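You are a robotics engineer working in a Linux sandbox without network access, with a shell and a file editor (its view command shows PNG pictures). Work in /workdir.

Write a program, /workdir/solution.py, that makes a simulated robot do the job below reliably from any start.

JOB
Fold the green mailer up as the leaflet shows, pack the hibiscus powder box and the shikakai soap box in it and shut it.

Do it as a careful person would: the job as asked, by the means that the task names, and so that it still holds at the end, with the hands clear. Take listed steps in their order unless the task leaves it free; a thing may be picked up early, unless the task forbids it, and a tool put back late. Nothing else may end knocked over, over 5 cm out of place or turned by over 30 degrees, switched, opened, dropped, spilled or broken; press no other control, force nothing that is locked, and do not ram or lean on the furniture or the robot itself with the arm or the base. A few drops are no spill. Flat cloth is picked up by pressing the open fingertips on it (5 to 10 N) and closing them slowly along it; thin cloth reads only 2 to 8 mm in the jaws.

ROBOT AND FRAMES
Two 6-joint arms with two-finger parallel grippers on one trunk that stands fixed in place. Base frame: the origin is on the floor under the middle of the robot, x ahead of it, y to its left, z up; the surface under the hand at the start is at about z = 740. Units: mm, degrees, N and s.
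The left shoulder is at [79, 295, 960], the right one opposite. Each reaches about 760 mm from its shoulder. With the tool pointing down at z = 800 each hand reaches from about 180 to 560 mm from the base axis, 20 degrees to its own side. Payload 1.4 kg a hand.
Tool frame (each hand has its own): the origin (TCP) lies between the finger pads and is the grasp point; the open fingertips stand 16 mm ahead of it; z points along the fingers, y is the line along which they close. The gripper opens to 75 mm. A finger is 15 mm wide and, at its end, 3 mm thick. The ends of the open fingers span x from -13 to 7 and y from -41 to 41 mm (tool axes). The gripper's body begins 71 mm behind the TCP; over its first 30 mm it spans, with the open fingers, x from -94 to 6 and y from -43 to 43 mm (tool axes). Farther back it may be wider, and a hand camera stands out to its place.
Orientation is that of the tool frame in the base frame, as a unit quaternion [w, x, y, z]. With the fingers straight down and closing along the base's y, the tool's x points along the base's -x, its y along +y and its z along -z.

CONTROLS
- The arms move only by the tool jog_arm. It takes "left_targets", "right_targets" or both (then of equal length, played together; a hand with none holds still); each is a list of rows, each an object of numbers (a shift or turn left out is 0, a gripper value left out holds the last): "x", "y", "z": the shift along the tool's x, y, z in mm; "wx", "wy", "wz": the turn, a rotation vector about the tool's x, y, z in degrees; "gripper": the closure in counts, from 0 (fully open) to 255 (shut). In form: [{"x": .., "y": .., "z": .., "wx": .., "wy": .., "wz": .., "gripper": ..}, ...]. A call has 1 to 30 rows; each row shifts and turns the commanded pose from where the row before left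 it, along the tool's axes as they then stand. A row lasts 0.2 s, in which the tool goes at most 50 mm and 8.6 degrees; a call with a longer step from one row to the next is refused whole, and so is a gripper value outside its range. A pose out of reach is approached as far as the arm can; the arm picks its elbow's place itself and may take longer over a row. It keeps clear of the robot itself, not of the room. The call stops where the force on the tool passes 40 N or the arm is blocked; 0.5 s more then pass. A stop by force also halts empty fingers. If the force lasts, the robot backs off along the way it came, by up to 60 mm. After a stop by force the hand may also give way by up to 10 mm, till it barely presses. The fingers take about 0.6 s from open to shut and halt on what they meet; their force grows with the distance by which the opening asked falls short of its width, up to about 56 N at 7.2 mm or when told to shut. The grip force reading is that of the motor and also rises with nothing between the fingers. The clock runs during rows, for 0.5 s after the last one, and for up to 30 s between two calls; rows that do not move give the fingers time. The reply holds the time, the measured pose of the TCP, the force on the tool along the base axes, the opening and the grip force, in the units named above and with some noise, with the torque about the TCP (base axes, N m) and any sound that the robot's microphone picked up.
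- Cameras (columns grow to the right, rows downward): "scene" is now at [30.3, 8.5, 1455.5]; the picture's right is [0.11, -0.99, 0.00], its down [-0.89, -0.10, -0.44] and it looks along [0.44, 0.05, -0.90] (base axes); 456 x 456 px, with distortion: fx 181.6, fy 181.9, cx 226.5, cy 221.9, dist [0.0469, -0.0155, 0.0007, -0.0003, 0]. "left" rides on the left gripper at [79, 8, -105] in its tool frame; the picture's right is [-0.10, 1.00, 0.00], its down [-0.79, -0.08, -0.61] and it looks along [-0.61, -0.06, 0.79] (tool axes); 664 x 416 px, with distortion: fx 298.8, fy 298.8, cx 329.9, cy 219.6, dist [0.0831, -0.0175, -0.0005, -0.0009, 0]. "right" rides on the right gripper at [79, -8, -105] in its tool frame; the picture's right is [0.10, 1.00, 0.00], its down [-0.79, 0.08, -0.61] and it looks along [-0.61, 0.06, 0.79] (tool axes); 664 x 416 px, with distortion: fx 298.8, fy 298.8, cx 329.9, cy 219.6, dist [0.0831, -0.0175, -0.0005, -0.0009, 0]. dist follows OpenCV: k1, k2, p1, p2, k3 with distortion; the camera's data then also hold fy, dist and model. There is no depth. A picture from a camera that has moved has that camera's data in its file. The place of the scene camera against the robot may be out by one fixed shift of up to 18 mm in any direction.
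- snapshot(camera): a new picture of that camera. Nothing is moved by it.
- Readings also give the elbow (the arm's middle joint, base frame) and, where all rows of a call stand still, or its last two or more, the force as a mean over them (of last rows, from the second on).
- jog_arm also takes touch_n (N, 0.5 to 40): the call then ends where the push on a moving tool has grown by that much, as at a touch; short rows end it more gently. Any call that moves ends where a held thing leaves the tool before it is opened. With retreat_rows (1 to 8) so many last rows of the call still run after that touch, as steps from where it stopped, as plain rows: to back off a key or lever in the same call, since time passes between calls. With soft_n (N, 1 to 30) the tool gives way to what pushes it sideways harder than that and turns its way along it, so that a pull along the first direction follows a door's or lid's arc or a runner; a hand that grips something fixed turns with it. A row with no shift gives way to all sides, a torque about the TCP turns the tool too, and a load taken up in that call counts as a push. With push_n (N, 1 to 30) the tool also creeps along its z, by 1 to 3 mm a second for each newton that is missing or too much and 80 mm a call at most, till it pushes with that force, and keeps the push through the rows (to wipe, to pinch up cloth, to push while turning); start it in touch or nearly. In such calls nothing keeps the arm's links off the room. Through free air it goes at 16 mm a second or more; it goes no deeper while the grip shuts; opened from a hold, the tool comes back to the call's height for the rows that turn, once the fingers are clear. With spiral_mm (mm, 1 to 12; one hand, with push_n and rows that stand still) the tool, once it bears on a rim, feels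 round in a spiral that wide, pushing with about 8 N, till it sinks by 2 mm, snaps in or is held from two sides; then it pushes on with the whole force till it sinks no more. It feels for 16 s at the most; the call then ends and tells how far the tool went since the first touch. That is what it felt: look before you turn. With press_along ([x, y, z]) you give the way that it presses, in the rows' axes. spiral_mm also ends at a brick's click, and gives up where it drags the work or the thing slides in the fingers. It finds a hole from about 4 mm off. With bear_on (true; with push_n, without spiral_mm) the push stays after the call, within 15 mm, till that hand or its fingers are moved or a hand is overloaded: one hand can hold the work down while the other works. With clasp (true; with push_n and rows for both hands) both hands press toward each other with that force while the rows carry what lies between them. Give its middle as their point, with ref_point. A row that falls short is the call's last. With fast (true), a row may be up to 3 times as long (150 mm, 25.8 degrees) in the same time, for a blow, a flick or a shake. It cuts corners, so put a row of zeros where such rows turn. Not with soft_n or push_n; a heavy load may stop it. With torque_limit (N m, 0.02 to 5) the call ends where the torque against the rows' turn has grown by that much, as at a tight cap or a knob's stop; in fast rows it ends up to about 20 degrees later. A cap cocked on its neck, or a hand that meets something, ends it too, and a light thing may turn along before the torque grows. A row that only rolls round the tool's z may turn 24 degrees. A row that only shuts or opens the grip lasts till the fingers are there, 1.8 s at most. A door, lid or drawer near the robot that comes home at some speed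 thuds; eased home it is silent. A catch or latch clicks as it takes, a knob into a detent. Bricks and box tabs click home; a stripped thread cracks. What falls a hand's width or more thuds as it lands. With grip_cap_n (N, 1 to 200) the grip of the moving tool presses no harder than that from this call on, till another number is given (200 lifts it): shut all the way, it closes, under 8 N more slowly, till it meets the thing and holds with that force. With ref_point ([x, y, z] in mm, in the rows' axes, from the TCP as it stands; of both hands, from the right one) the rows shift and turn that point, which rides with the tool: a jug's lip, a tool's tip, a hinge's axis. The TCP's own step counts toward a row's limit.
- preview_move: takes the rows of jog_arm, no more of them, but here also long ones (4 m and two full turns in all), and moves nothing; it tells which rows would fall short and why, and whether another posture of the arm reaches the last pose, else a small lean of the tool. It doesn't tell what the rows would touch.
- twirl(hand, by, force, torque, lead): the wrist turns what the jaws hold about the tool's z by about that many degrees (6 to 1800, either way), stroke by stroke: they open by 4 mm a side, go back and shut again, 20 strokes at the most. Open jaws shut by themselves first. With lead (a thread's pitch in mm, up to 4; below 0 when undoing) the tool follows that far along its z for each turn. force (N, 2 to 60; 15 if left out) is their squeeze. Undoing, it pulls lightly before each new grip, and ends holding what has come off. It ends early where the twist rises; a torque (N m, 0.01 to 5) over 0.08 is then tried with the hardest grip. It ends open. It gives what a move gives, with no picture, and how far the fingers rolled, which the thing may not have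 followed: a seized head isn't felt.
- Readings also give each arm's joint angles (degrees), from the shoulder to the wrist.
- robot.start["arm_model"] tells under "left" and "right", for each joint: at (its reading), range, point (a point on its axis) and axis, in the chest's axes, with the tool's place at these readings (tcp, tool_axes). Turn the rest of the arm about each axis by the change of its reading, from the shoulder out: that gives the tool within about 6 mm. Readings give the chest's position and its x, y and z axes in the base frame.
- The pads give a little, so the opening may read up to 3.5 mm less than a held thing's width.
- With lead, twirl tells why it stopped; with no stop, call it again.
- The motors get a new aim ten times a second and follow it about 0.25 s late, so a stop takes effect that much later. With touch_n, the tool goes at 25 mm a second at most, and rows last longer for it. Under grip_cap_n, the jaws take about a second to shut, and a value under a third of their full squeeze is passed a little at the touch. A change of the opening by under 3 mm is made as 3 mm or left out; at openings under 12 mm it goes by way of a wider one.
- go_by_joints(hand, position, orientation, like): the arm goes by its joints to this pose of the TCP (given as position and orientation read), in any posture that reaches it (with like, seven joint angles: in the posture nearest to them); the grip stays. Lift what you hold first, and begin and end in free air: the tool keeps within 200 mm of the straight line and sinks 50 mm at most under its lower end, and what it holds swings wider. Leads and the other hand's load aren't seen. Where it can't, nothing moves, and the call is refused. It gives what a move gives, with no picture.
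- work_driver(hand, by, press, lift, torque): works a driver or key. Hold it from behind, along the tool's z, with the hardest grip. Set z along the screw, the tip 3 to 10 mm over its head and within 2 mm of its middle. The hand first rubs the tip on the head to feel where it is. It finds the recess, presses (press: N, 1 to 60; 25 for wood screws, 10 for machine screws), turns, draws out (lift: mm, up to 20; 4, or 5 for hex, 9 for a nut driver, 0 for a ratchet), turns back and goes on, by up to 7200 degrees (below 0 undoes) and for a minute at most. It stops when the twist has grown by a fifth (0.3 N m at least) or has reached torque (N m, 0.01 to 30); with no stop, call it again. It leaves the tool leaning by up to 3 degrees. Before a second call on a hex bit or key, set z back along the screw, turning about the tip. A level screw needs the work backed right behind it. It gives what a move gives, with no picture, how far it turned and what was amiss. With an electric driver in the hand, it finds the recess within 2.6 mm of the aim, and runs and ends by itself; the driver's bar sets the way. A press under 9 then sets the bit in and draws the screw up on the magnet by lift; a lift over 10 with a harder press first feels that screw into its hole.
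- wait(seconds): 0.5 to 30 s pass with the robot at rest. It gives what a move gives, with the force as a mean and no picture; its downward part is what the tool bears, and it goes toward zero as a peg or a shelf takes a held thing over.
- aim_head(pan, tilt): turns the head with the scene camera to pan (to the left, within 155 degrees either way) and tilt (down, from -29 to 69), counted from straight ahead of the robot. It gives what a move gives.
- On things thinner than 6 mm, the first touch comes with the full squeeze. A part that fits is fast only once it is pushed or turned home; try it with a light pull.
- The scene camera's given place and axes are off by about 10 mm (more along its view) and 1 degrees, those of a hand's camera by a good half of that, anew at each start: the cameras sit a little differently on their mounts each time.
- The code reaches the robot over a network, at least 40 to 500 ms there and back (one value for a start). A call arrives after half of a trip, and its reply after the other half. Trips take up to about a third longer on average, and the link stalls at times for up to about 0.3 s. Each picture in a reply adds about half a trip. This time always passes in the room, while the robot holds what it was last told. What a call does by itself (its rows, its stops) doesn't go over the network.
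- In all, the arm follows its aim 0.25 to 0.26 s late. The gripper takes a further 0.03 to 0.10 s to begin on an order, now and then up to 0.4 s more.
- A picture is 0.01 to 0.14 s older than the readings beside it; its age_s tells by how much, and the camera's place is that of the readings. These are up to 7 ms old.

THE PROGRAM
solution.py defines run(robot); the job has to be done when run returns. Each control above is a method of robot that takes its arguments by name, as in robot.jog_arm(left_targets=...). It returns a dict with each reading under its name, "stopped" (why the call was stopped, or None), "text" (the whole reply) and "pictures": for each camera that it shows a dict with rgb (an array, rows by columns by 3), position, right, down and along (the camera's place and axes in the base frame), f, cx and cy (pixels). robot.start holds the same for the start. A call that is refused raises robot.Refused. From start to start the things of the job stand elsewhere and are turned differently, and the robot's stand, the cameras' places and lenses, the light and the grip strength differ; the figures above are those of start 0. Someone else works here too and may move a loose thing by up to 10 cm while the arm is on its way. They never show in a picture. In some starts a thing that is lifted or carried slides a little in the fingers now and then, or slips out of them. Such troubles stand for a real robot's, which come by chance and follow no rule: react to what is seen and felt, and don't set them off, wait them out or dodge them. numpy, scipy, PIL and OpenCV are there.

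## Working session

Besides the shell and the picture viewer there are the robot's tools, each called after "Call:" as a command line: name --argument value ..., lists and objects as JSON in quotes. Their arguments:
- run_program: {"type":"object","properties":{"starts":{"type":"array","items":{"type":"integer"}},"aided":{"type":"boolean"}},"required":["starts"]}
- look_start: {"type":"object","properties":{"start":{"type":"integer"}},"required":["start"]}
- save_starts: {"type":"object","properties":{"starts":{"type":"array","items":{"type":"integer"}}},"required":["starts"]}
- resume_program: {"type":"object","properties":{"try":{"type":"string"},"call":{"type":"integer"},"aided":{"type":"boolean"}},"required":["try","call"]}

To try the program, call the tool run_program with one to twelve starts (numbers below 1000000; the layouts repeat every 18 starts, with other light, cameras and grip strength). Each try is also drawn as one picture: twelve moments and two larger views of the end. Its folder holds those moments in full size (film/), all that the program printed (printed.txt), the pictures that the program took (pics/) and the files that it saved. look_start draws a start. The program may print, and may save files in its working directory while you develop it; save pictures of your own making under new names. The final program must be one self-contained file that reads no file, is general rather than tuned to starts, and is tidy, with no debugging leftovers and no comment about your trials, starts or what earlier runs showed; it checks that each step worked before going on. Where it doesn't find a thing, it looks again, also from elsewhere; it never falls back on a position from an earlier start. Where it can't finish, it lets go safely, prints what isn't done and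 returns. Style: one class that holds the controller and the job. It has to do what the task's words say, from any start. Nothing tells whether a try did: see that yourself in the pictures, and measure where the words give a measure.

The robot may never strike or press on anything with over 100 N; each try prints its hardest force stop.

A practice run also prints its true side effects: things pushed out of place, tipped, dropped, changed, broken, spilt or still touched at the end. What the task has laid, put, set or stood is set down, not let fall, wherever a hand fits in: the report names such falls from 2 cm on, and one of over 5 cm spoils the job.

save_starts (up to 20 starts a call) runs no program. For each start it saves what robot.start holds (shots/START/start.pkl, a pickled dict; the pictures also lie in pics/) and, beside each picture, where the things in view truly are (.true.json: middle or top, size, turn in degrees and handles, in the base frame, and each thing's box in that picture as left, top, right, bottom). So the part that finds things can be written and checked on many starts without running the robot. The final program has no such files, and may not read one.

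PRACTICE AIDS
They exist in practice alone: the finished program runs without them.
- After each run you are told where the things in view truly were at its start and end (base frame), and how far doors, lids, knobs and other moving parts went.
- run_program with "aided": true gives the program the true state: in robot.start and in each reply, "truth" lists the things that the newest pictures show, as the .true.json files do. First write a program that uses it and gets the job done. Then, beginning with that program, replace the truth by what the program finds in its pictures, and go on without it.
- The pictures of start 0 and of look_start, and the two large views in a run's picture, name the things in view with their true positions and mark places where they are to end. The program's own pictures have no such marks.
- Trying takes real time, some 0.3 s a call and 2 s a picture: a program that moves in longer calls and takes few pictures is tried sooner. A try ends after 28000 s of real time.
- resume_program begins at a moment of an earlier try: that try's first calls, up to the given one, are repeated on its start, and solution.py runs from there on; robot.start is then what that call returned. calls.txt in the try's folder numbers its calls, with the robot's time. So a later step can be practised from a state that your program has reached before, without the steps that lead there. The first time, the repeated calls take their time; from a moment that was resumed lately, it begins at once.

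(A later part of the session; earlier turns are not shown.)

```bash
cd /workdir; cat src/e_placing.py
```

```text
    # ------------------------------------------------------------------- where to work from

    def rehearse(self, variant, angles=None):
        """The moments that an action would pass, thinned out, and the folds that it would leave."""
        state = dict(vars(self))
        self.goal, self.jaws, self.holding, self.clicked = dict(self.goal), dict(self.jaws), set(), set()
        self.flip, self.worker, self.angles, self.script = *variant[:2], angles or self.angles, []
        variant.action()
        moments, angles = self.script, self.angles
        vars(self).update(state)
        script, last = [], {}
        for moment in moments:
            before = last.get(moment.hand)
            if (before is None or before.tcp is None or moment.tcp is None or norm(moment.tcp - before.tcp) > 15
                    or abs(moment.tool - before.tool).max() > 0.1 or norm(moment.force - before.force) > 5):
                script.append(moment)
                last[moment.hand] = moment
        return script, angles

    def card_leeway(self, angles, poses):
        """How far the mailer stays from what stands about and from tipping off the table."""
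        points = placed(card_samples(angles), poses)
        gap = np.min([on_map(self.room.things, points), cuboid_gap(points, TRUNK[:1]),
                      norm(points[..., :2]) - PEDESTAL], (0, -1))
        weight = placed(face_points(angles).mean(0)[None], poses)[..., 0, :]
        return np.minimum(gap + 5, on_map(self.room.support, weight) - 50) / 2

    def leeway(self, script, poses, rigid=ARM_BALLS):
        """What a script has to spare with the mailer at each pose; rigid balls must miss the card."""
        moves = [moment for moment in script if moment.tcp is not None]
        (yaw, centre), alive = on_table(poses), np.arange(len(poses))
        for moment in moves[::5] + moves[2::5]:
            alive = alive[inverse(moment.hand, centre[alive] + yaw[alive] @ moment.tcp,
                                  yaw[alive] @ moment.tool)[1] > HOPELESS]
        spare, arms = np.full(len(poses), HOPELESS), {}
        spare[alive] = AMPLE
        for moment in script:
            if moment.tcp is None:
                arms.pop(moment.hand, None)
                continue
            q, margin, command = self.postures(moment, poses[alive])
            turn, origin = yaw[alive], centre[alive]
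            chain = forward(moment.hand, q)._replace(tcp=origin + turn @ moment.tcp, tool=turn @ moment.tool)
            balls = arms[moment.hand] = arm_balls(chain, moment.opening)
            own, card = (balls[:, :rigid] - origin[:, None]) @ turn, panel_cuboids(panel_frames(moment.angles))
            gaps = [self.room_gap(balls, RADII) - 5, (cuboid_gap(balls, TRUNK) - RADII).min(1) - 3,
                    (np.minimum(cuboid_gap(own, card), own[..., 2]) - RADII[:rigid]).min(1) + 4]
            if len(arms) == 2:
                gaps += [arm_gap(arms[hand], arms[OTHER[hand]]) - 8 for hand in SIDE]
            if moment.place[2] < 13 or moment.force[2] < -8:
                gaps.append(on_map(self.room.support, origin + turn @ moment.place) - 10)
            least = np.min([spare[alive], margin, joint_margin(command) + 5, *np.array(gaps) / 2], 0)
            spare[alive], keep = np.maximum(least, HOPELESS), least > HOPELESS
            alive, arms = alive[keep], {hand: balls[keep] for hand, balls in arms.items()}
        return spare

    def discomfort(self, script, poses):
        """The cost of doing a script with the mailer at each pose."""
        spare = self.leeway(script, poses.reshape(-1, 3)).reshape(poses.shape[:-1])
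        alive = spare > HOPELESS
        for moment in [moment for moment in script if moment.tcp is not None][::12]:
            spare[alive] = np.minimum(spare[alive], self.card_leeway(moment.angles, poses[alive]))
        return np.where(spare > HOPELESS, 40 * (AMPLE - spare) + 60 * np.maximum(3 - spare, 0), 1e4)

    def tolls(self, box_toll=6):
        """The cost of taking the mailer, as it is now, one step through each of POSES."""
        toll = 4 + 15 * np.maximum(6 - self.card_leeway(self.angles, POSES), 0) + 30 * nearness(POSES, self.snags)
        card, (yaw, centre) = depth_inside(discs(card_samples(self.angles), 20)), on_table(POSES)
        for name in set(self.boxes) - self.packed:
            corners = (box_corners(name, self.boxes[name]) - centre[..., None, :]) @ yaw
            toll += box_toll * (on_map(card, corners).max(-1) > -5)
        toll[[0, -1]] = toll[:, [0, -1]] = 1e3
        return toll

    def course(self, cost, toll):
        """The cost still to come from each of POSES, and the cheapest chain of poses from here.

        As the mailer is not placed exactly, it ends where the poses round about are cheap too.
        """
        steps = np.mgrid[-1:2, -1:2, -1:2].transpose(1, 2, 3, 0)
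        about = uniform_filter(np.minimum(cost, 1000), 3, mode='wrap')
        to_come = cost = cost + 0.3 * (about - about.min())
        for _ in range(70):
            to_come = np.minimum(cost, grey_erosion(to_come, structure=-3 * norm(steps), mode='wrap') + toll)
        cell = np.int32(np.round((self.pose - POSES[0, 0, 0]) / POSE_STEP))
        cells = [np.r_[np.clip(cell[:2], 1, np.array(cost.shape[:2]) - 2), cell[2]]]
        while len(cells) < 80:
            here, around = tuple(cells[-1] % cost.shape), cells[-1] + steps.reshape(-1, 3)
            if to_come[here] >= cost[here]:
                break
            cells.append(around[np.argmin(to_come[tuple((around % cost.shape).T)] + 3 * norm(steps).ravel())])
        return to_come, np.array([self.pose, *POSES[0, 0, 0] + np.array(cells)[1:] * POSE_STEP])

    def zone(self, script, pose, path=()):
        """Map of the distance into where the card or the hands' low parts pass at a box's height."""
        points = [placed(card_samples(self.angles), step) for step in path]
        moves = [moment for moment in script if moment.tcp is not None]
        points += [placed(card_samples(moment.angles), pose) for moment in moves[::12]]
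        radii = [np.full(len(part), 14) for part in points]
        for moment in moves:
            points.append(self.balls(moment.hand, self.postures(moment, pose)[0], moment.opening))
            radii.append(RADII + 8)
        points, radii = np.concatenate(points), np.concatenate(radii)
        low = points[:, 2] - radii < TABLE + 28
        return depth_inside(cv2.morphologyEx(np.uint8(discs(points[low], radii[low])), cv2.MORPH_CLOSE, np.ones((9, 9))) > 0)

    def foresee(self, stages):
        """Notes where the stages will probably need room, so that boxes are put out of their way."""
        angles, pose, poses = self.angles, self.pose, POSES[::2, ::2, ::2].reshape(-1, 3)
        for stage in stages:
            scripts, ends = zip(*(self.rehearse(variant, angles) for variant in stage.variants))
            cost = np.array([self.discomfort(script, poses) for script in scripts]) + 0.3 * pose_gap(poses, pose)
            variant, best = np.unravel_index(np.argmin(cost), cost.shape)
            angles, pose = ends[variant], poses[best]
            self.later_zones[stage.title] = self.zone(scripts[variant], pose)

    def prepare(self, stage):
        """Moves the mailer, and boxes that are in the way, till a stage can be done; says how."""
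        self.spot_boxes(self.view('scene'))
        for name in sorted(set(BOXES) - self.packed - set(self.boxes)):
            self.locate_box(name)
        scripts, fields, movable = [self.rehearse(variant)[0] for variant in stage.variants], None, True

        def costs(poses):
            return [self.discomfort(script, poses) + 120 * nearness(poses, self.failed_at)
                    + (self.blocking(variant.box, [variant.worker], poses) if variant.box else 0)
                    for script, variant in zip(scripts, stage.variants)]

        for attempt in range(18):
            here = np.ravel(costs(self.pose[None]))
            slack, path = 160 + 15 * attempt, [self.pose]
            if movable and min(here) > slack:
                fields, toll = fields or costs(POSES), self.tolls()
                to_come, path = self.course(np.min(fields, 0), toll)
            if len(path) == 1 or min(here) < at_poses(to_come, path[:1])[0] + slack:
                self.require(min(here) < 1e4, 'there is no room to work')
                if not self.clear_boxes(self.zone(scripts[np.argmin(here)], self.pose)):
                    return stage.variants[np.argmin(here)]
                continue
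            best = np.argmin([at_poses(field, path[-1:])[0] for field in fields])
            if self.clear_boxes(self.zone(scripts[best], path[-1], path)):
                continue
            if self.angles['front'] > 60 and self.carry(path):
                self.look()
            else:
                movable = self.drag(to_come, toll)
        raise Setback('the mailer could not be brought into place')

    # ------------------------------------------------------------------------ moving the mailer

    def front_grip(self, x, tool, height, angle=89, force=0, opening=None):
        """Fingers on either face of the standing front wall."""
        return Way(on_card('front', {'front': angle}, x, -56.5 - height + CARD / 2), spin(X, 90 - angle) @ tool,
                   -force * Z, opening=opening)

    def take_front(self, hand, x, tool):
        grip = partial(self.front_grip, x, tool, angle=self.angles['front'])
        self.approach(hand, grip(110, opening=32), grip(76))
        self.move(hand, grip(36), step=10)
        self.pinch(hand, self.front_grip(x, tool, 36)._replace(folds={'front': 89}))

    def let_go(self, hand):
        way = self.goal[hand]._replace(force=0 * Z, folds={})
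        self.move(hand, way, way, way._replace(opening=30), way, way, way._replace(place=way.place + 78 * Z), step=20)

    def carry(self, path):
        """Slides the mailer along as much of a path as one grip on its front wall allows."""
        self.flip, options = 1, []
        for hand in SIDE:
            for toward, lean, x in product((0, 180), (0, 20, 38, -20), (28, -28)):
                tool = leaning(lean, toward)
                reach, hold = ([self.moment(hand, self.front_grip(x, tool, height))] for height in (110, 36))
                spare = np.minimum.accumulate(np.minimum(self.leeway(reach, path, BULKY_BALLS),
                                                         self.leeway(hold, path, BULKY_BALLS)))
                steps = np.sum(spare > 2)
                options.append((steps + 0.2 * spare[steps - 1] - 0.01 * abs(lean), steps, hand, x, tool))
        _, steps, hand, x, tool = max(options, key=lambda option: option[0])
        if steps < 2:
            return False
        self.rest(OTHER[hand])
        self.take_front(hand, x, tool)
        way, rows = self.front_grip(x, tool, 38), []
        for self.pose in np.r_[path[:1], (path[:steps - 2] + path[1:steps - 1] + path[2:steps]) / 3, [path[steps - 1]]]:
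            rows += self.rows_to(hand, rows[-1] if rows else self.aim[hand], way, 14, 3.5)
        self.play(hand, rows)
        self.check_card(hand)
        self.let_go(hand)
        return True

    def plan_drag(self, to_come, toll):
        """The fingertip's pulls on the flat card, best first, each judged with the best one after it."""
        pulls = np.concatenate([length * np.stack(cos_sin(np.arange(0, 360, 22.5)), 1)
                                for length in (20, 45, 80, 130, 200)])
        folded = norm(np.array([on_card(list(PANELS)[panel_at(grab)], self.angles, *grab) for grab in GRABS])
                      - np.c_[GRABS, 0 * GRABS[:, 0]]) > 8
        grabs, pulls = np.repeat(GRABS[~folded], len(pulls), 0), np.tile(pulls, (np.sum(~folded), 1))

        def pulled(poses):
            ends, start = dragged(poses, grabs, pulls)
            tips = np.array([start, start + pulls])
            reach = np.min([norm(tips - base[:2]).max(0) for base in ARM_BASE.values()], 0)
            able = (reach < 540) & np.all((tips[..., 0] > 250) & (on_map(self.room.support, tips) > 25), 0)
            fare = (at_poses(toll, ends) + at_poses(toll, (poses + ends) / 2)) * norm(pulls) / 80
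            return ends, np.where(able, 12 + fare, np.inf)

        ends, fare = pulled(self.pose[None])
        able = np.nonzero(np.isfinite(fare))[0]
        further, second_fare = pulled(ends[able, None])
        stopping, going_on = at_poses(to_come, ends[able]), (at_poses(to_come, further) + second_fare).min(1)
        order = able[np.argsort(fare[able] + np.minimum(stopping, going_on) + 0.3 * stopping)]
        return zip(grabs[order], pulls[order], ends[order])

    def finger_pull(self, start, pull, height):
        """A hand and its lean for drawing a fingertip from start (base frame), and the ways of it."""
        self.flip, options = 1, []
        for hand, lean, roll in product(SIDE, (0, 18, 36, 55), (0, 70, -70)):
            tool = leaning(lean, heading(start + pull / 2 - ARM_BASE[hand][:2])) @ spin(Z, roll)
            ways = [Way(*self.from_base(np.r_[at, TABLE + height + up], tool), opening=0)
                    for at, up in ((start, 55), (start, 0), (start + pull, 0), (start + pull, 55))]
            spare = self.leeway([self.moment(hand, way) for way in ways], self.pose[None], BULKY_BALLS)[0]
            options.append((spare - 0.06 * lean - 0.01 * abs(roll), hand, ways))
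        merit, hand, ways = max(options, key=lambda option: option[0])
        return (hand, ways) if merit > 1 else None

    def pull(self, hand, ways, force):
        hover, start, end, _ = ways
        self.approach(hand, hover, start._replace(place=start.place + 9 * Z))
        self.move(hand, start._replace(place=start.place - 6 * Z), start._replace(force=-force * Z), step=10)
        self.move(hand, end._replace(force=force * (0.55 * unit(end.place - start.place) - Z)), step=14)
        self.lift_off(hand, 55)
        self.rest(*SIDE)

    def drag(self, to_come, toll):
        """Draws the flat mailer some way with a fingertip, and says whether that can be done."""
        for grab, pull, end in islice(self.plan_drag(to_come, toll), 40):
            plan = self.finger_pull(placed(np.r_[grab, 0][None], self.pose)[0, :2], pull, CARD / 2)
            if plan:
                if not self.clear_boxes(self.zone([], end, np.linspace(self.pose, end, 8))):
                    self.pull(*plan, 6)
                    start, self.pose = self.pose, (self.pose + 3 * end) / 4
                    self.glance()
                    if pose_gap(self.pose, start) < 0.2 * pose_gap(end, start):
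                        self.snags.append((start + end) / 2)
                return True
        return False

    # ------------------------------------------------------------------------- moving the boxes

    def box_way(self, pose, lean, height, opening=None):
        """Fingers across a box at a pose of the base frame."""
        return Way(*self.from_base(np.r_[pose[:2], TABLE + height], leaning(lean, pose[2])), point=PAD_CENTRE,
                   opening=opening)

    def box_postures(self, hand, poses, lean):
        """Joint readings, and their margins, on a box at each pose and above it."""
        tools = leaning(lean, poses[:, 2])
        return [readings_for(hand, self.errors[hand], on_table(poses)[1] + height * Z - tools @ PAD_CENTRE, tools)
                for height in (11, 75)]

    def box_leeway(self, hand, name, poses, lean, without=()):
        """What the hand has to spare on a box at each pose; with without=None, only within its reach."""
        spare = np.full(len(poses), AMPLE)
        for q, margin in self.box_postures(hand, poses, lean):
            spare = np.minimum(spare, margin)
            if without is not None:
                spare = np.minimum(spare, self.clearance(hand, q, FULL_OPENING, (name, 'table', *without)) / 2 + 3)
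        return spare

    def box_grips(self, name, hands, leans, without=()):
        """The ways to take a box, best first: hand, lean and the box's pose as that grip has it."""
        poses = self.boxes[name] + [[0, 0, 0], [0, 0, 180]]
        grips = [(spare - 0.05 * abs(lean), hand, lean, pose) for hand, lean in product(hands, leans)
                 for spare, pose in zip(self.box_leeway(hand, name, poses, lean, without), poses) if spare > 2.5]
        return [grip[1:] for grip in sorted(grips, key=lambda grip: -grip[0])]

    def blocking(self, name, packers, poses):
        """The cost of the mailer's standing, at each pose, between the arms and a box.

        A box that no packer can take as it lies costs more, as it has to be moved first.
        """
        direct = self.box_grips(name, packers, [PACKING_LEAN], ['mailer'])
        place = self.boxes[name][:2]
        grips = direct or self.box_grips(name, SIDE, BOX_LEANS, ['mailer'])[:2] or [
            (hand, PACKING_LEAN, np.r_[place, heading(place - ARM_BASE[hand][:2])]) for hand in SIDE]
        (yaw, centre), card, gaps = on_table(poses), panel_cuboids(panel_frames(self.angles)), []
        for hand, lean, pose in grips:
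            q = np.concatenate([q for q, _ in self.box_postures(hand, pose[None], lean)])
            balls = self.balls(hand, q, FULL_OPENING)[:, :BULKY_BALLS:2].reshape(-1, 3)
            gap = cuboid_gap((balls - centre[..., None, :]) @ yaw, card) - np.tile(RADII[:BULKY_BALLS:2], 2)
            gaps.append(gap.min(-1))
        return 12 * np.maximum(45 - np.max(gaps, 0), 0) + (0 if direct else 200)

    def make_way(self, name):
        """Slides the mailer out from between the arms and a box, and says whether it did."""
        if self.angles['front'] < 60 or self.blocking(name, (), self.pose) < 300:
            return False
        if not self.carry(self.course(self.blocking(name, (), POSES), self.tolls(150))[1]):
            return False
        self.look()
        return True

    def has_box(self, hand, name):
        return abs(self.reading[hand + '_opening'] - BOXES[name][1] + 1) < 6

    def pick(self, hand, name, pose, lean):
        """Takes a box after a last look at it; gives the pose that it had."""
        self.fly(hand, self.box_way(pose, lean, 80, FULL_OPENING))
        found = find_box(self.view(hand), name, self.on_the_table)
        if found and found[1] < 2.5:
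            change = found[0] - pose
            change[2] = wrap(2 * change[2]) / 2
            self.boxes[name], pose = found[0], pose + change
            self.require(norm(change) < 20, f'the {name} was moved')
        else:
            self.spot_boxes(self.view('scene'))
            self.require(norm(self.boxes[name][:2] - pose[:2]) < 15, f'the {name} was moved')
        at = partial(self.box_way, pose, lean)
        self.move(hand, at(36))
        self.settle(hand)
        self.move(hand, at(11), step=10)
        self.require(self.reached(hand)[2] < 18, f'the fingers came down on the {name}')
        self.grip(hand, 0, rows=7, cap=18)
        self.require(self.has_box(hand, name), f'the {name} is not in the jaws')
        tool = leaning(lean, pose[2])
        self.load[hand] = (box_corners(name, pose) - on_table(pose)[1] - 11 * Z) @ tool + PAD_CENTRE
        del self.boxes[name]
        self.move(hand, at(60), step=15)
        return pose

    def set_down(self, hand, name, at, *slide):
        """Lowers a box from 35 mm and lets go; at gives the way for a height, slide what comes between."""
        self.move(hand, at(35), step=12)
        self.settle(hand, 1.5, 2)
        self.require(self.has_box(hand, name), f'the {name} slipped out')
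        self.move(hand, at(8), *slide, step=6)
        self.move(hand, self.goal[hand]._replace(force=0 * Z, opening=BOXES[name][1] + 7),
                  *[self.goal[hand]._replace(force=0 * Z)] * 2, at(14), at(65), step=15)
        self.load[hand] = None

    def put(self, hand, name, pose, lean):
        at = partial(self.box_way, pose, lean)
        self.fly(hand, at(60))
        self.set_down(hand, name, at)
        self.boxes[name] = pose

    def transfer(self, name, grip, deliver):
        """Picks a box and delivers it; if that fails with the box in hand, it is put back."""
        self.flip, (hand, lean, pose) = 1, grip
        pose = self.pick(hand, name, pose, lean)
        try:
            deliver()
        except Setback:
            if self.load[hand] is not None and self.has_box(hand, name):
                self.put(hand, name, pose, lean)
            raise

    def parking_places(self, name, zone):
        """Poses for a box outside a zone, and the cost of each."""
        spots = MAP_POINTS[::4, ::4].reshape(-1, 3)
        card = depth_inside(discs(self.card_points(), 14))
        free = (on_map(self.room.support, spots) > 55) & (on_map(self.room.things, spots) > 65) & (
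            on_map(card, spots) < -65)
        for other in set(self.boxes) - self.packed - {name}:
            free &= norm(spots[:, :2] - self.boxes[other][:2]) > 115
        poses = np.array([(x, y, yaw) for x, y, _ in spots[free] for yaw in range(-180, 180, 20)])
        cost = 20 * np.maximum(intrusion(zone, name, poses) + 20, 0) + 0.05 * norm(poses[:, :2] - self.boxes[name][:2])
        for later in self.later_zones.values():
            cost += np.clip(intrusion(later, name, poses) + 45, 0, 40)
        return poses, cost

    def packing_cost(self, name, poses, packers, without=('mailer',)):
        """How hard it would be to take a box for packing from each pose."""
        spare = np.max([self.box_leeway(hand, name, poses + [0, 0, turn], PACKING_LEAN, without)
                        for hand in packers or SIDE for turn in (0, 180)], 0)
        return (40 if packers else 6) * np.clip(10 - spare, 0, 14)

    def park(self, name, zone, packers=()):
        """Puts a box out of a zone, where it can be taken for packing (by one of the packers).

        Says whether it was moved: it is left if no place is much farther out of the zone.
        """
        self.locate_box(name)
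        self.rest(*SIDE)
        poses, cost = self.parking_places(name, zone)
        rough_cost, options = cost + self.packing_cost(name, poses, packers, None), []
        for hand, lean, pose in self.box_grips(name, SIDE, BOX_LEANS)[:5]:
            order = np.argsort(rough_cost + 10 * (AMPLE - self.box_leeway(hand, name, poses, lean, None)))
            best = np.r_[order[:100], order[100:800:7]]
            spare = self.box_leeway(hand, name, poses[best], lean)
            total = (cost[best] + self.packing_cost(name, poses[best], packers) + 10 * (AMPLE - spare)
                     + 60 * np.maximum(8 - spare, 0))
            total[spare < 3] = np.inf
            options.append((total.min() + 10 * len(options), (hand, lean, pose), poses[best[np.argmin(total)]]))
        total, grip, target = min(options, key=lambda option: option[0], default=(np.inf, None, None))
        if not np.isfinite(total):
            if not self.make_way(name):
                self.draw_box(name)
        elif packers or intrusion(zone, name, target) < intrusion(zone, name, self.boxes[name]) - 12:
            self.transfer(name, grip, partial(self.put, grip[0], name, target, grip[1]))
        else:
            return False
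        return True

    def draw_box(self, name):
        """Draws a box that cannot be gripped to where it can, with a fingertip on its top."""
        start = self.boxes[name]
        pulls = np.concatenate([length * np.stack([*cos_sin(np.arange(0, 360, 15)), np.zeros(24)], 1)
                                for length in (30, 60, 90, 130)])
        ends, passed = start + pulls, start + pulls * np.array([0.5, 1])[:, None, None]
        others = [box_corners(other, pose) for other, pose in self.boxes.items() if other not in {name, *self.packed}]
        in_the_way = np.maximum(depth_inside(discs(np.concatenate([self.card_points(), *others]), 22)), -self.room.things)
        room = np.minimum(on_map(self.room.support, ends) - 45, -intrusion(in_the_way, name, passed).max(0))
        spare = np.max([self.box_leeway(hand, name, ends + [0, 0, turn], lean)
                        for hand, lean, turn in product(SIDE, BOX_LEANS, (0, 180))], 0)
        merit = np.minimum(spare, 10) + np.minimum(room, 0) - 0.02 * norm(pulls)
        for end in ends[np.argsort(-merit)[:12]]:
            plan = self.finger_pull(start[:2], (end - start)[:2], BOXES[name][2] - 1)
            if plan:
                self.pull(*plan, 5)
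                self.boxes[name] = end
                return
        raise Setback(f'the {name} cannot be reached')

    def clear_boxes(self, zone):
        """Parks a box that lies in a zone, and says whether it did."""
        return any(intrusion(zone, name, self.boxes[name]) > -4 and self.park(name, zone)
                   for name in sorted(set(self.boxes) - self.packed))
```

```bash
cd /workdir; cat src/c_control.py
```

```text
# ---------------------------------------------------------------------------------- control

# A waypoint in the mailer's frame: the tool's point (tool frame) is to be at place and to put force
# and torque (N mm) on what it touches; opening sets the jaws; folds is how the card then stands.
Way = namedtuple('Way', 'place tool force point opening torque folds',
                 defaults=(np.zeros(3), TIP, None, np.zeros(3), {}))
# The same without the mirror, as a rehearsal notes it; without a tcp the hand goes to rest.
Moment = namedtuple('Moment', 'hand tcp tool place force torque opening angles', defaults=[None] * 7)
Variant = namedtuple('Variant', 'flip worker action box', defaults=[None])
Stage = namedtuple('Stage', 'title done folds variants')

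REST = np.array([5, -24, 110, 78, 90, 0.0])                # joint angles of an arm that is drawn in
TALLEST_THING = TABLE + 280
WALL_FITTINGS = 18                                        # frames and sills may stand out of a wall so far
POSE_STEP = np.array([20, 20, 7.5])
POSES = np.mgrid[220:641:20, -360:281:20, -180:180:7.5].transpose(1, 2, 3, 0)
AMPLE, HOPELESS = 14.0, -6.0                              # leeway, in degrees or in steps of 2 mm
GRABS = np.array([(194, 0), (-194, 0), (105, 186), (-105, 186), (0, 257), (0, 30),
                  (116, 88), (-116, 88), (116, -88), (-116, -88)], float)
PAD_CENTRE = np.array([0, 0, 10.0])
PACKING_LEAN, BOX_LEANS = 31, (0, 16, 31, 45, -16)
LID_HINGE = np.array([0, 57, 64.4])
NOWHERE = np.full(MAP_POINTS.shape[:2], -100.0)          # an empty zone
EAR_IN, STANDING, TUCKED = 81, 80, 66                     # degrees of an ear, a side and the lid
ATTEMPTS = 8
SIDE_SHAPES = [(90, 82, 98)] + [(outer, top, inner) for outer in range(4, 70, 8)
                                for top, inner in ((0, 12), (15, 25), (28, 48), (39, 70), (50, 65))]


class Setback(Exception):
    """A step did not go as it should."""


def at_poses(field, poses):
    """Interpolates a field that is given on POSES."""
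    index = (poses - POSES[0, 0, 0]) / POSE_STEP
    index[..., :2] = np.clip(index[..., :2], 0, np.array(field.shape[:2]) - 1)
    return map_coordinates(field, np.moveaxis(index, -1, 0), order=1, mode='grid-wrap')


def pose_gap(poses, other):
    """How far poses are from another one; a degree counts as 2.5 mm."""
    return np.hypot(norm((poses - other)[..., :2]), 2.5 * wrap((poses - other)[..., 2]))


def nearness(poses, others):
    return sum(np.exp(-np.square(pose_gap(poses, other) / 35)) for other in others)


def placed(points, poses):
    """Points of the mailer's frame in the base frame, for one pose or for each of several."""
    yaw, centre = on_table(poses)
    return points @ np.swapaxes(yaw, -1, -2) + centre[..., None, :]


def intrusion(zone, name, poses):
    """How far a box at each pose reaches into a zone."""
    outline = np.array([(x, y, 0) for x, y in product((-0.5, 0, 0.5), repeat=2)]) * BOXES[name]
    return on_map(zone, placed(outline, poses)).max(-1)


def dragged(poses, grabs, pulls):
    """Where the flat blank gets to when a fingertip on it at grabs is drawn by pulls (base frame)."""
    def rotated(yaw, v):
        c, s = cos_sin(yaw)
        return np.stack([c * v[..., 0] - s * v[..., 1], s * v[..., 0] + c * v[..., 1]], -1)

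    yaw, lever = poses[..., 2], grabs - [0, 65]
    for _ in range(5):
        arm = rotated(yaw, lever)
        moment = arm[..., 0] * pulls[..., 1] - arm[..., 1] * pulls[..., 0]
        yaw = yaw + np.degrees(0.138 * moment / (17000 + norm(lever)**2))
    finger = poses[..., :2] + rotated(poses[..., 2], grabs)
    return np.concatenate([finger + 0.9 * pulls - rotated(yaw, grabs), yaw[..., None]], -1), finger


def blend(a, b, share):
    return a @ from_vector(share * to_vector(a.T @ b))


def heading(direction):
    return np.degrees(np.arctan2(direction[1], direction[0]))


def leaning(lean, toward=0):
    """Fingers down, but pointing lean degrees toward a heading; the camera trails."""
    return spin(Z, toward) @ spin(Y, -lean) @ DOWN


def along_side(angle, lean):
    """Fingers pointing inward along a side wall that stands at an angle, leaning toward the lid."""
    return spin(Y, 90 - angle) @ leaning(lean, 90)


def low_corner(tool, y=0):
    """The lower corner of a fingertip that is y from the middle, in the tool frame."""
    return TIP + [-5.5 * np.sign(round(tool[2, 0], 2)), y, 0]


def astride(name, angles, at, azimuth, tilt=0, off=0, **more):
    """Fingers on either face of a panel, come in from an azimuth of the flat blank."""
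    out = spin(Z, azimuth) @ X
    across = np.cross(out, Z)
    tool = panel_frames(angles)[name][0] @ spin(across, tilt) @ pointing(-out, across)
    return Way(on_card(name, angles, *at, off), tool, folds=angles, **more)


def side_angles(outer, top, inner):
    return {'outerR': outer, 'topR': top, 'innerR': inner}


def sided(action, flip):
    """An action on one side of the mailer, done by the hand of that side."""
    return Variant(flip, 'right' if flip > 0 else 'left', action)


class MailerJob:
    """Drives the robot through the job.

    Steps are written for the mailer's right side, with one hand as the worker and the other as its
    helper; flip = -1 mirrors them. While script is a list they are only rehearsed into it.
    """

    def __init__(self, robot):
        self.robot, self.reading = robot, robot.start
        self.random = np.random.default_rng(0)
        self.errors = {hand: ERROR_MEAN for hand in SIDE}
        self.aim = {hand: self.measured(hand) for hand in SIDE}
        self.bias = {hand: np.zeros(3) for hand in SIDE}
        self.jaws = {hand: FULL_OPENING for hand in SIDE}
        self.goal = {}
        self.holding = set()
        self.loose_grip = False                           # the jaws only wedge the card, so they may seem empty
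        self.load = {hand: None for hand in SIDE}
        self.clicks = 0
        self.flip, self.worker, self.script = 1, 'right', None
        self.pose, self.angles = None, {name: 0.0 for name in FOLDS}
        self.moving, self.clicked = (), set()
        self.boxes, self.packed = {}, set()
        self.failed_at, self.snags = [], []               # poses of the mailer where a stage or a pull failed
        self.room, self.scene_camera, self.wood, self.later_zones = None, None, {}, {}

    # ------------------------------------------------------------------------ readings, frames

    def call(self, control, **arguments):
        try:
            self.reading = getattr(self.robot, control)(**arguments)
        except self.robot.Refused as refusal:
            raise Setback(f'{control} was refused: {refusal}') from None
        self.clicks += sum(line.count('click') for line in self.reading['text'].splitlines()
                           if line.startswith('heard'))
        short = max((float(amount) for amounts in re.findall(r'short by ([\d.]+) mm and ([\d.]+)', self.reading['text'])
                     for amount in amounts), default=0)
        if self.reading['stopped'] or short > 5:
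            self.aim.update({hand: self.measured(hand) for hand in SIDE
                             if self.reading['stopped'] or hand + '_targets' in arguments})
            raise Setback(self.reading['stopped'] or 'a move fell short')

    def measured(self, hand):
        w, x, y, z = self.reading[hand + '_orientation']
        return np.array(self.reading[hand + '_position'], float), Rotation.from_quat([x, y, z, w]).as_matrix()

    def joints(self, hand):
        return inverse(hand, *self.measured(hand))[0]

    def opening(self, hand, rehearsed):
        return self.reading[hand + '_opening'] if self.script is None else rehearsed

    def require(self, condition, trouble):
        if self.script is None and not condition:
            raise Setback(trouble)

    @property
    def helper(self):
        return OTHER[self.worker]

    def mirrored(self, angles):
        """Folds as the steps see them, and back."""
        swap = {'R': 'L', 'L': 'R'} if self.flip < 0 else {}
        return {name[:-1] + swap.get(name[-1], name[-1]): angle for name, angle in angles.items()}

    def fold(self, name):
        return self.mirrored(self.angles)[name]

    def expect(self, folds):
        self.angles = {**self.angles, **self.mirrored(folds)}

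    def moment(self, hand, way):
        across = np.array([self.flip, 1, 1])
        return Moment(hand, (way.place - way.tool @ way.point) * across,
                      way.tool * across[:, None] * [1, self.flip, 1], way.place * across,
                      way.force * across, way.torque * across * self.flip, self.jaws[hand], self.angles)

    def from_base(self, place, tool):
        """A place and an orientation of the base frame as the steps see them."""
        yaw, centre = on_table(self.pose)
        across = np.array([self.flip, 1, 1])
        return (place - centre) @ yaw * across, yaw.T @ tool * across[:, None] * [1, self.flip, 1]

    def reached(self, hand):
        """Where the working point of the hand's last waypoint really is."""
        if self.script is not None:
            return self.goal[hand].place
        tcp, tool = self.from_base(*true_pose(hand, self.errors[hand], self.joints(hand)))
        return tcp + tool @ self.goal[hand].point

    # --------------------------------------------------------------------------------- moving

    def postures(self, moment, poses):
        """Joint readings for a moment, their margin, and the command that also gives its force.

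        The joints are springs, so a force is a deflection.
        """
        yaw, centre = on_table(poses)
        q, margin = readings_for(moment.hand, self.errors[moment.hand], centre + yaw @ moment.tcp,
                                 yaw @ moment.tool)
        chain = forward(moment.hand, q)
        load = joint_torques(chain, chain.tcp + yaw @ (moment.place - moment.tcp), yaw @ moment.force,
                             yaw @ moment.torque)
        return q, margin, q + np.degrees(load / STIFFNESS)

    def joints_for(self, hand, way):
        _, margin, command = self.postures(self.moment(hand, way), self.pose)
        self.require(margin > HOPELESS, 'a pose is out of reach')
        return np.clip(command, LIMITS[:, 0] + 1, LIMITS[:, 1] - 1)

    def note(self, hand, way):
        self.goal[hand] = way
        self.expect(way.folds)
        if way.opening is not None:
            self.jaws[hand] = float(np.clip(way.opening, 0, FULL_OPENING))
            if way.opening > 12:
                self.holding.discard(hand)
        if self.script is not None:
            self.script.append(self.moment(hand, way))

    def play(self, hand, rows, cap=None):
        """Sends rows of (TCP, orientation, opening or None), given as the readings would be."""
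        options, targets, aims, sources = {} if cap is None else {'grip_cap_n': cap}, [], [self.aim[hand]], []
        for source, (tcp, tool, opening) in enumerate(rows):
            shift, turn = tcp - aims[-1][0], to_vector(aims[-1][1].T @ tool)
            count = int(max(norm(shift) / 48, norm(turn) / 8.4)) + 1
            for _ in range(count):
                last_tcp, last_tool = aims[-1]
                step = np.r_[shift @ last_tool, turn] / count
                targets.append(dict(zip(('x', 'y', 'z', 'wx', 'wy', 'wz'), step.tolist())))
                if opening is not None:
                    targets[-1]['gripper'] = round(255 * (1 - opening / FULL_OPENING))
                aims.append((last_tcp + shift / count, last_tool @ from_vector(turn / count)))
                sources.append(source)
        for first in range(0, len(targets), 30):
            try:
                self.call('jog_arm', **{hand + '_targets': targets[first:first + 30]}, **options)
            except Setback as setback:
                lost = re.search(r'row (\d+).*held thing', str(setback))
                if not (lost and self.loose_grip):
                    raise
                return self.play(hand, rows[sources[first + int(lost[1]) - 1]:], cap)
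            self.aim[hand] = aims[min(first + 30, len(targets))]

    def rows_to(self, hand, start, way, step, turn):
        chain = forward(hand, self.joints_for(hand, way))
        shift = chain.tcp + self.bias[hand] - start[0]
        count = max(1, int(np.ceil(max(norm(shift) / step, norm(to_vector(start[1].T @ chain.tool)) / turn))))
        opening = None if way.opening is None else self.jaws[hand]
        return [(start[0] + shift * share, blend(start[1], chain.tool, share), opening)
                for share in np.arange(1, count + 1) / count]

    def move(self, hand, *ways, step=30, turn=8, cap=None):
        """Straight through waypoints, at most step (mm) and turn (degrees) a row."""
        rows = []
        for way in ways:
            self.note(hand, way)
            if self.script is None:
                rows += self.rows_to(hand, rows[-1] if rows else self.aim[hand], way, step, turn)
        self.play(hand, rows, cap)

    def grip(self, hand, opening, rows=3, cap=200):
        self.move(hand, *[self.goal[hand]._replace(opening=opening)] * rows, cap=cap)

    def settle(self, hand, tolerance=0.8, tries=3):
        """In free air: takes out what friction and weight leave between command and hand."""
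        for _ in range(tries):
            miss = self.goal[hand].place - self.reached(hand)
            if norm(miss) < tolerance:
                break
            self.require(norm(miss) < 35, 'the hand is held up by something')
            self.bias[hand] = self.bias[hand] + 0.9 * spin(Z, self.pose[2]) @ (miss * [self.flip, 1, 1])
            self.move(hand, self.goal[hand])

    def dwell(self, seconds):
        if self.script is None:
            self.call('wait', seconds=seconds)

    def balls(self, hand, q, opening):
        tcp, tool = true_pose(hand, self.errors[hand], q)
        return arm_balls(forward(hand, q)._replace(tcp=tcp, tool=tool), opening)

    def room_gap(self, balls, radii):
        things = np.hypot(np.maximum(on_map(self.room.things, balls), 0), np.maximum(balls[..., 2] - TALLEST_THING, 0))
        walls = on_map(self.room.bounds, balls) - np.interp(balls[..., 2] - TABLE, [60, 140], [0, WALL_FITTINGS])
        return (np.minimum(things, walls) - radii).min(-1)

    def clearance(self, hand, q, opening, without=()):
        """The room that an arm and its load have at joint readings q (one a row).

        without may name boxes, the 'mailer' and the 'table'.
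        """
        balls, radii = self.balls(hand, q, opening), RADII
        if self.load[hand] is not None:
            tcp, tool = true_pose(hand, self.errors[hand], q)
            balls = np.concatenate([balls, tcp[:, None] + self.load[hand] @ np.swapaxes(tool, 1, 2)], 1)
            radii = np.r_[RADII, np.full(len(self.load[hand]), 10)]
        solids = [(spin(Z, pose[2]), np.r_[pose[:2], TABLE + BOXES[name][2] / 2], BOXES[name] / 2)
                  for name, pose in self.boxes.items() if name not in {*without, *self.packed}]
        if 'mailer' not in without:
            solids += panel_cuboids(placed_frames(self.pose, self.angles))
        other = self.balls(OTHER[hand], self.joints(OTHER[hand]), self.jaws[OTHER[hand]])
        gap = cuboid_gap(balls, solids + TRUNK)
        gap = np.minimum(gap, (cdist(balls.reshape(-1, 3), other) - RADII).min(1).reshape(gap.shape) - 15)
        if 'table' not in without:
            gap = np.minimum(gap, balls[..., 2] - TABLE)
        return np.minimum((gap - radii).min(1), self.room_gap(balls, radii))

    def detours(self, hand, ends):
        """Postures to fly by: the ends drawn back, raised and set upright, and some high ones."""
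        tcps, tools = [], []
        for q in ends:
            chain = forward(hand, q)
            upright = np.degrees(np.arccos(np.clip(-chain.tool[2, 2], -1, 1))) * unit(np.cross(chain.tool[:, 2], -Z))
            inward = unit((ARM_BASE[hand] - chain.tcp) * [1, 1, 0])
            for back, up, near, share in ((45, 0, 0, 0), (100, 0, 0, 0), (0, 50, 0, 0), (0, 120, 0, 0),
                                          (40, 70, 0, 0.3), (0, 130, 50, 0.5), (0, 60, 70, 0),
                                          (0, 200, 30, 0.5), (0, 200, 110, 0.8)):
                tcps.append(chain.tcp - back * chain.tool[:, 2] + up * Z + near * inward)
                tools.append(from_vector(share * upright) @ chain.tool)
        q, margin = inverse(hand, np.array(tcps), np.array(tools))
        spread = self.random.uniform([-20, -10, 70, 20, 60, -100], [60, 45, 130, 80, 120, 100], (24, 6))
        return np.r_[q[margin > 2], spread, [REST]]

    def route(self, hand, start, end, opening):
        """Joint readings along a path that keeps clear of everything, and the room at each."""
        nodes = np.r_[[start, end], self.detours(hand, (start, end))]
        gaps = self.clearance(hand, nodes, opening)
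        keep = (gaps > min(15, *gaps[:2]) - 1) | (np.arange(len(nodes)) < 2)
        nodes, gaps = nodes[keep], gaps[keep]
        balls = self.balls(hand, nodes, opening)[:, ::3]
        length = np.maximum(norm(balls[:, None] - balls).max(-1), 2 * abs(nodes[:, None] - nodes).max(-1))
        cost, legs = length + 40, {}
        while True:
            before, path = dijkstra(cost, indices=0, return_predecessors=True)[1], [1]
            while path[0] != 0:
                path.insert(0, before[path[0]])
            unseen = [leg for leg in zip(path, path[1:]) if leg not in legs]
            if not unseen:
                break
            for a, b in unseen:
                q = np.linspace(nodes[a], nodes[b], int(length[a, b] / 14) + 2)[1:]
                gap = self.clearance(hand, q, opening)
                away = norm(self.balls(hand, q, opening)[:, None, ::3] - balls[:2]).max(-1)
                wanted = np.minimum(32, (gaps[:2] - 3 + 0.25 * away).min(1))
                legs[a, b] = q, gap
                cost[a, b] += np.sum(np.square(np.maximum(wanted - gap, 0)) + 500 * (gap < min(3, *gaps[:2]) - 3))
        legs = [legs[leg] for leg in zip(path, path[1:])]
        least = min(3, *gaps[:2]) - 6 - 2 * min(len(self.failed_at), 3)
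        self.require(min(gap.min() for _, gap in legs) > least, 'there is no free way for the arm')
        return legs

    def travel(self, hand, end, opening=None):
        """Flies to a posture, the slower the less room there is."""
        other = OTHER[hand]
        between = cdist(self.balls(hand, end, FULL_OPENING), self.balls(other, self.joints(other), FULL_OPENING))
        if other not in self.holding and (between - RADII - RADII[:, None]).min() < 40:
            self.rest(other)
        start = inverse(hand, *self.aim[hand])[0]
        width = max(self.reading[hand + '_opening'], opening or 0)
        rows, last = [], self.aim[hand]
        for postures, gaps in self.route(hand, start, end, width):
            fine = np.linspace(start, postures[-1], 4 * len(postures) + 1)[1:]
            chain, start = forward(hand, fine), postures[-1]
            for i, (tcp, tool, gap) in enumerate(zip(chain.tcp, chain.tool, np.repeat(gaps, 4))):
                pace = np.clip(gap / 50, 0.4, 1)
                if i == len(fine) - 1 or norm(tcp - last[0]) > 40 * pace or norm(to_vector(last[1].T @ tool)) > 6.3 * pace + 0.4:
                    rows.append((tcp, tool, None))
                    last = tcp, tool
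            if gaps[-1] < 60:
                rows.append(rows[-1])
        if opening is not None:
            rows[len(rows) // 3] = rows[len(rows) // 3][:2] + (opening,)
            self.jaws[hand] = opening
        self.bias[hand] = np.zeros(3)
        self.play(hand, rows, cap=200 if self.load[hand] is None else None)

    def fly(self, hand, way):
        self.note(hand, way)
        if self.script is None:
            self.travel(hand, self.joints_for(hand, way), None if way.opening is None else self.jaws[hand])

    def rest(self, *hands):
        for hand in hands:
            if self.script is not None:
                self.script.append(Moment(hand))
            elif abs(inverse(hand, *self.aim[hand])[0] - REST).max() > 1:
                self.travel(hand, REST, 0)

    def approach(self, hand, hover, *near):
        """Flies to hover, makes sure that the mailer is still there, and comes to rest nearer by."""
        self.fly(hand, hover)
        if self.script is None and not self.holding:
            self.require(not self.mailer_moved(), 'the mailer was moved')
        if near:
            self.move(hand, *near)
            self.settle(hand)

    def lift_off(self, hand, height):
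        place, tool = self.reached(hand), self.goal[hand].tool
        self.move(hand, Way(place + 5 * Z, tool), Way(place + height * Z, tool))
        self.holding.discard(hand)

    def pinch(self, hand, way, cap=200):
        self.move(hand, way._replace(opening=0), way, way, way, step=6, cap=cap)
        self.holding.add(hand)
        self.check_card(hand)

    def check_card(self, hand):
        self.require(1.0 < self.opening(hand, CARD) < 12, 'the card is not in the jaws')

    def withdraw(self, hand):
        """Lets go of whatever the hand has and draws it out, along its fingers if it can."""
        q = self.joints(hand)
        self.holding.discard(hand)
        tcp, tool = self.measured(hand)
        opening = self.reading[hand + '_opening']
        if self.load[hand] is None and (self.drawn_in(hand) or self.clearance(hand, q[None], opening)[0] > 15):
            return
        self.load[hand] = None
        self.jaws[hand] = min(max(opening + 12, 30), FULL_OPENING) if opening > 1 else 0
        rows = [(self.aim[hand][0] + (tcp - self.aim[hand][0]) * share, blend(self.aim[hand][1], tool, share), None)
                for share in (0.25, 0.5, 0.75, 1)] + [(tcp, tool, self.jaws[hand])] * 3
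        directions = unit([-tool[:, 2], Z * 0.4 - tool[:, 2], Z - tool[:, 2], Z])
        postures, margin = inverse(hand, tcp + 60 * directions, np.array([tool] * 4))
        merit = np.minimum(self.clearance(hand, postures, self.jaws[hand]), 25) + 5 * np.minimum(margin, 0)
        direction = directions[np.argmax(merit - 3 * np.arange(4))]
        self.play(hand, rows + [(tcp + direction * d, tool, None) for d in range(10, 61, 10)], cap=200)

    def recover(self):
        """Brings both hands clear and gives the arms a known command again."""
        self.loose_grip = False
        for action in (self.withdraw, self.rest, self.anchor):
            for hand in sorted(SIDE, key=lambda hand: hand in self.holding):
                for _ in range(3):
                    try:
                        action(hand)
                        break
                    except Setback:
                        continue

    def drawn_in(self, hand):
        return abs(self.joints(hand) - REST).max() < 20

    def anchor(self, hand):
        if self.drawn_in(hand):
            chain = forward(hand, REST)
            self.call('go_by_joints', hand=hand, position=chain.tcp.tolist(),
                      orientation=np.roll(Rotation.from_matrix(chain.tool).as_quat(), 1).tolist())
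            self.aim[hand] = chain.tcp, chain.tool
```

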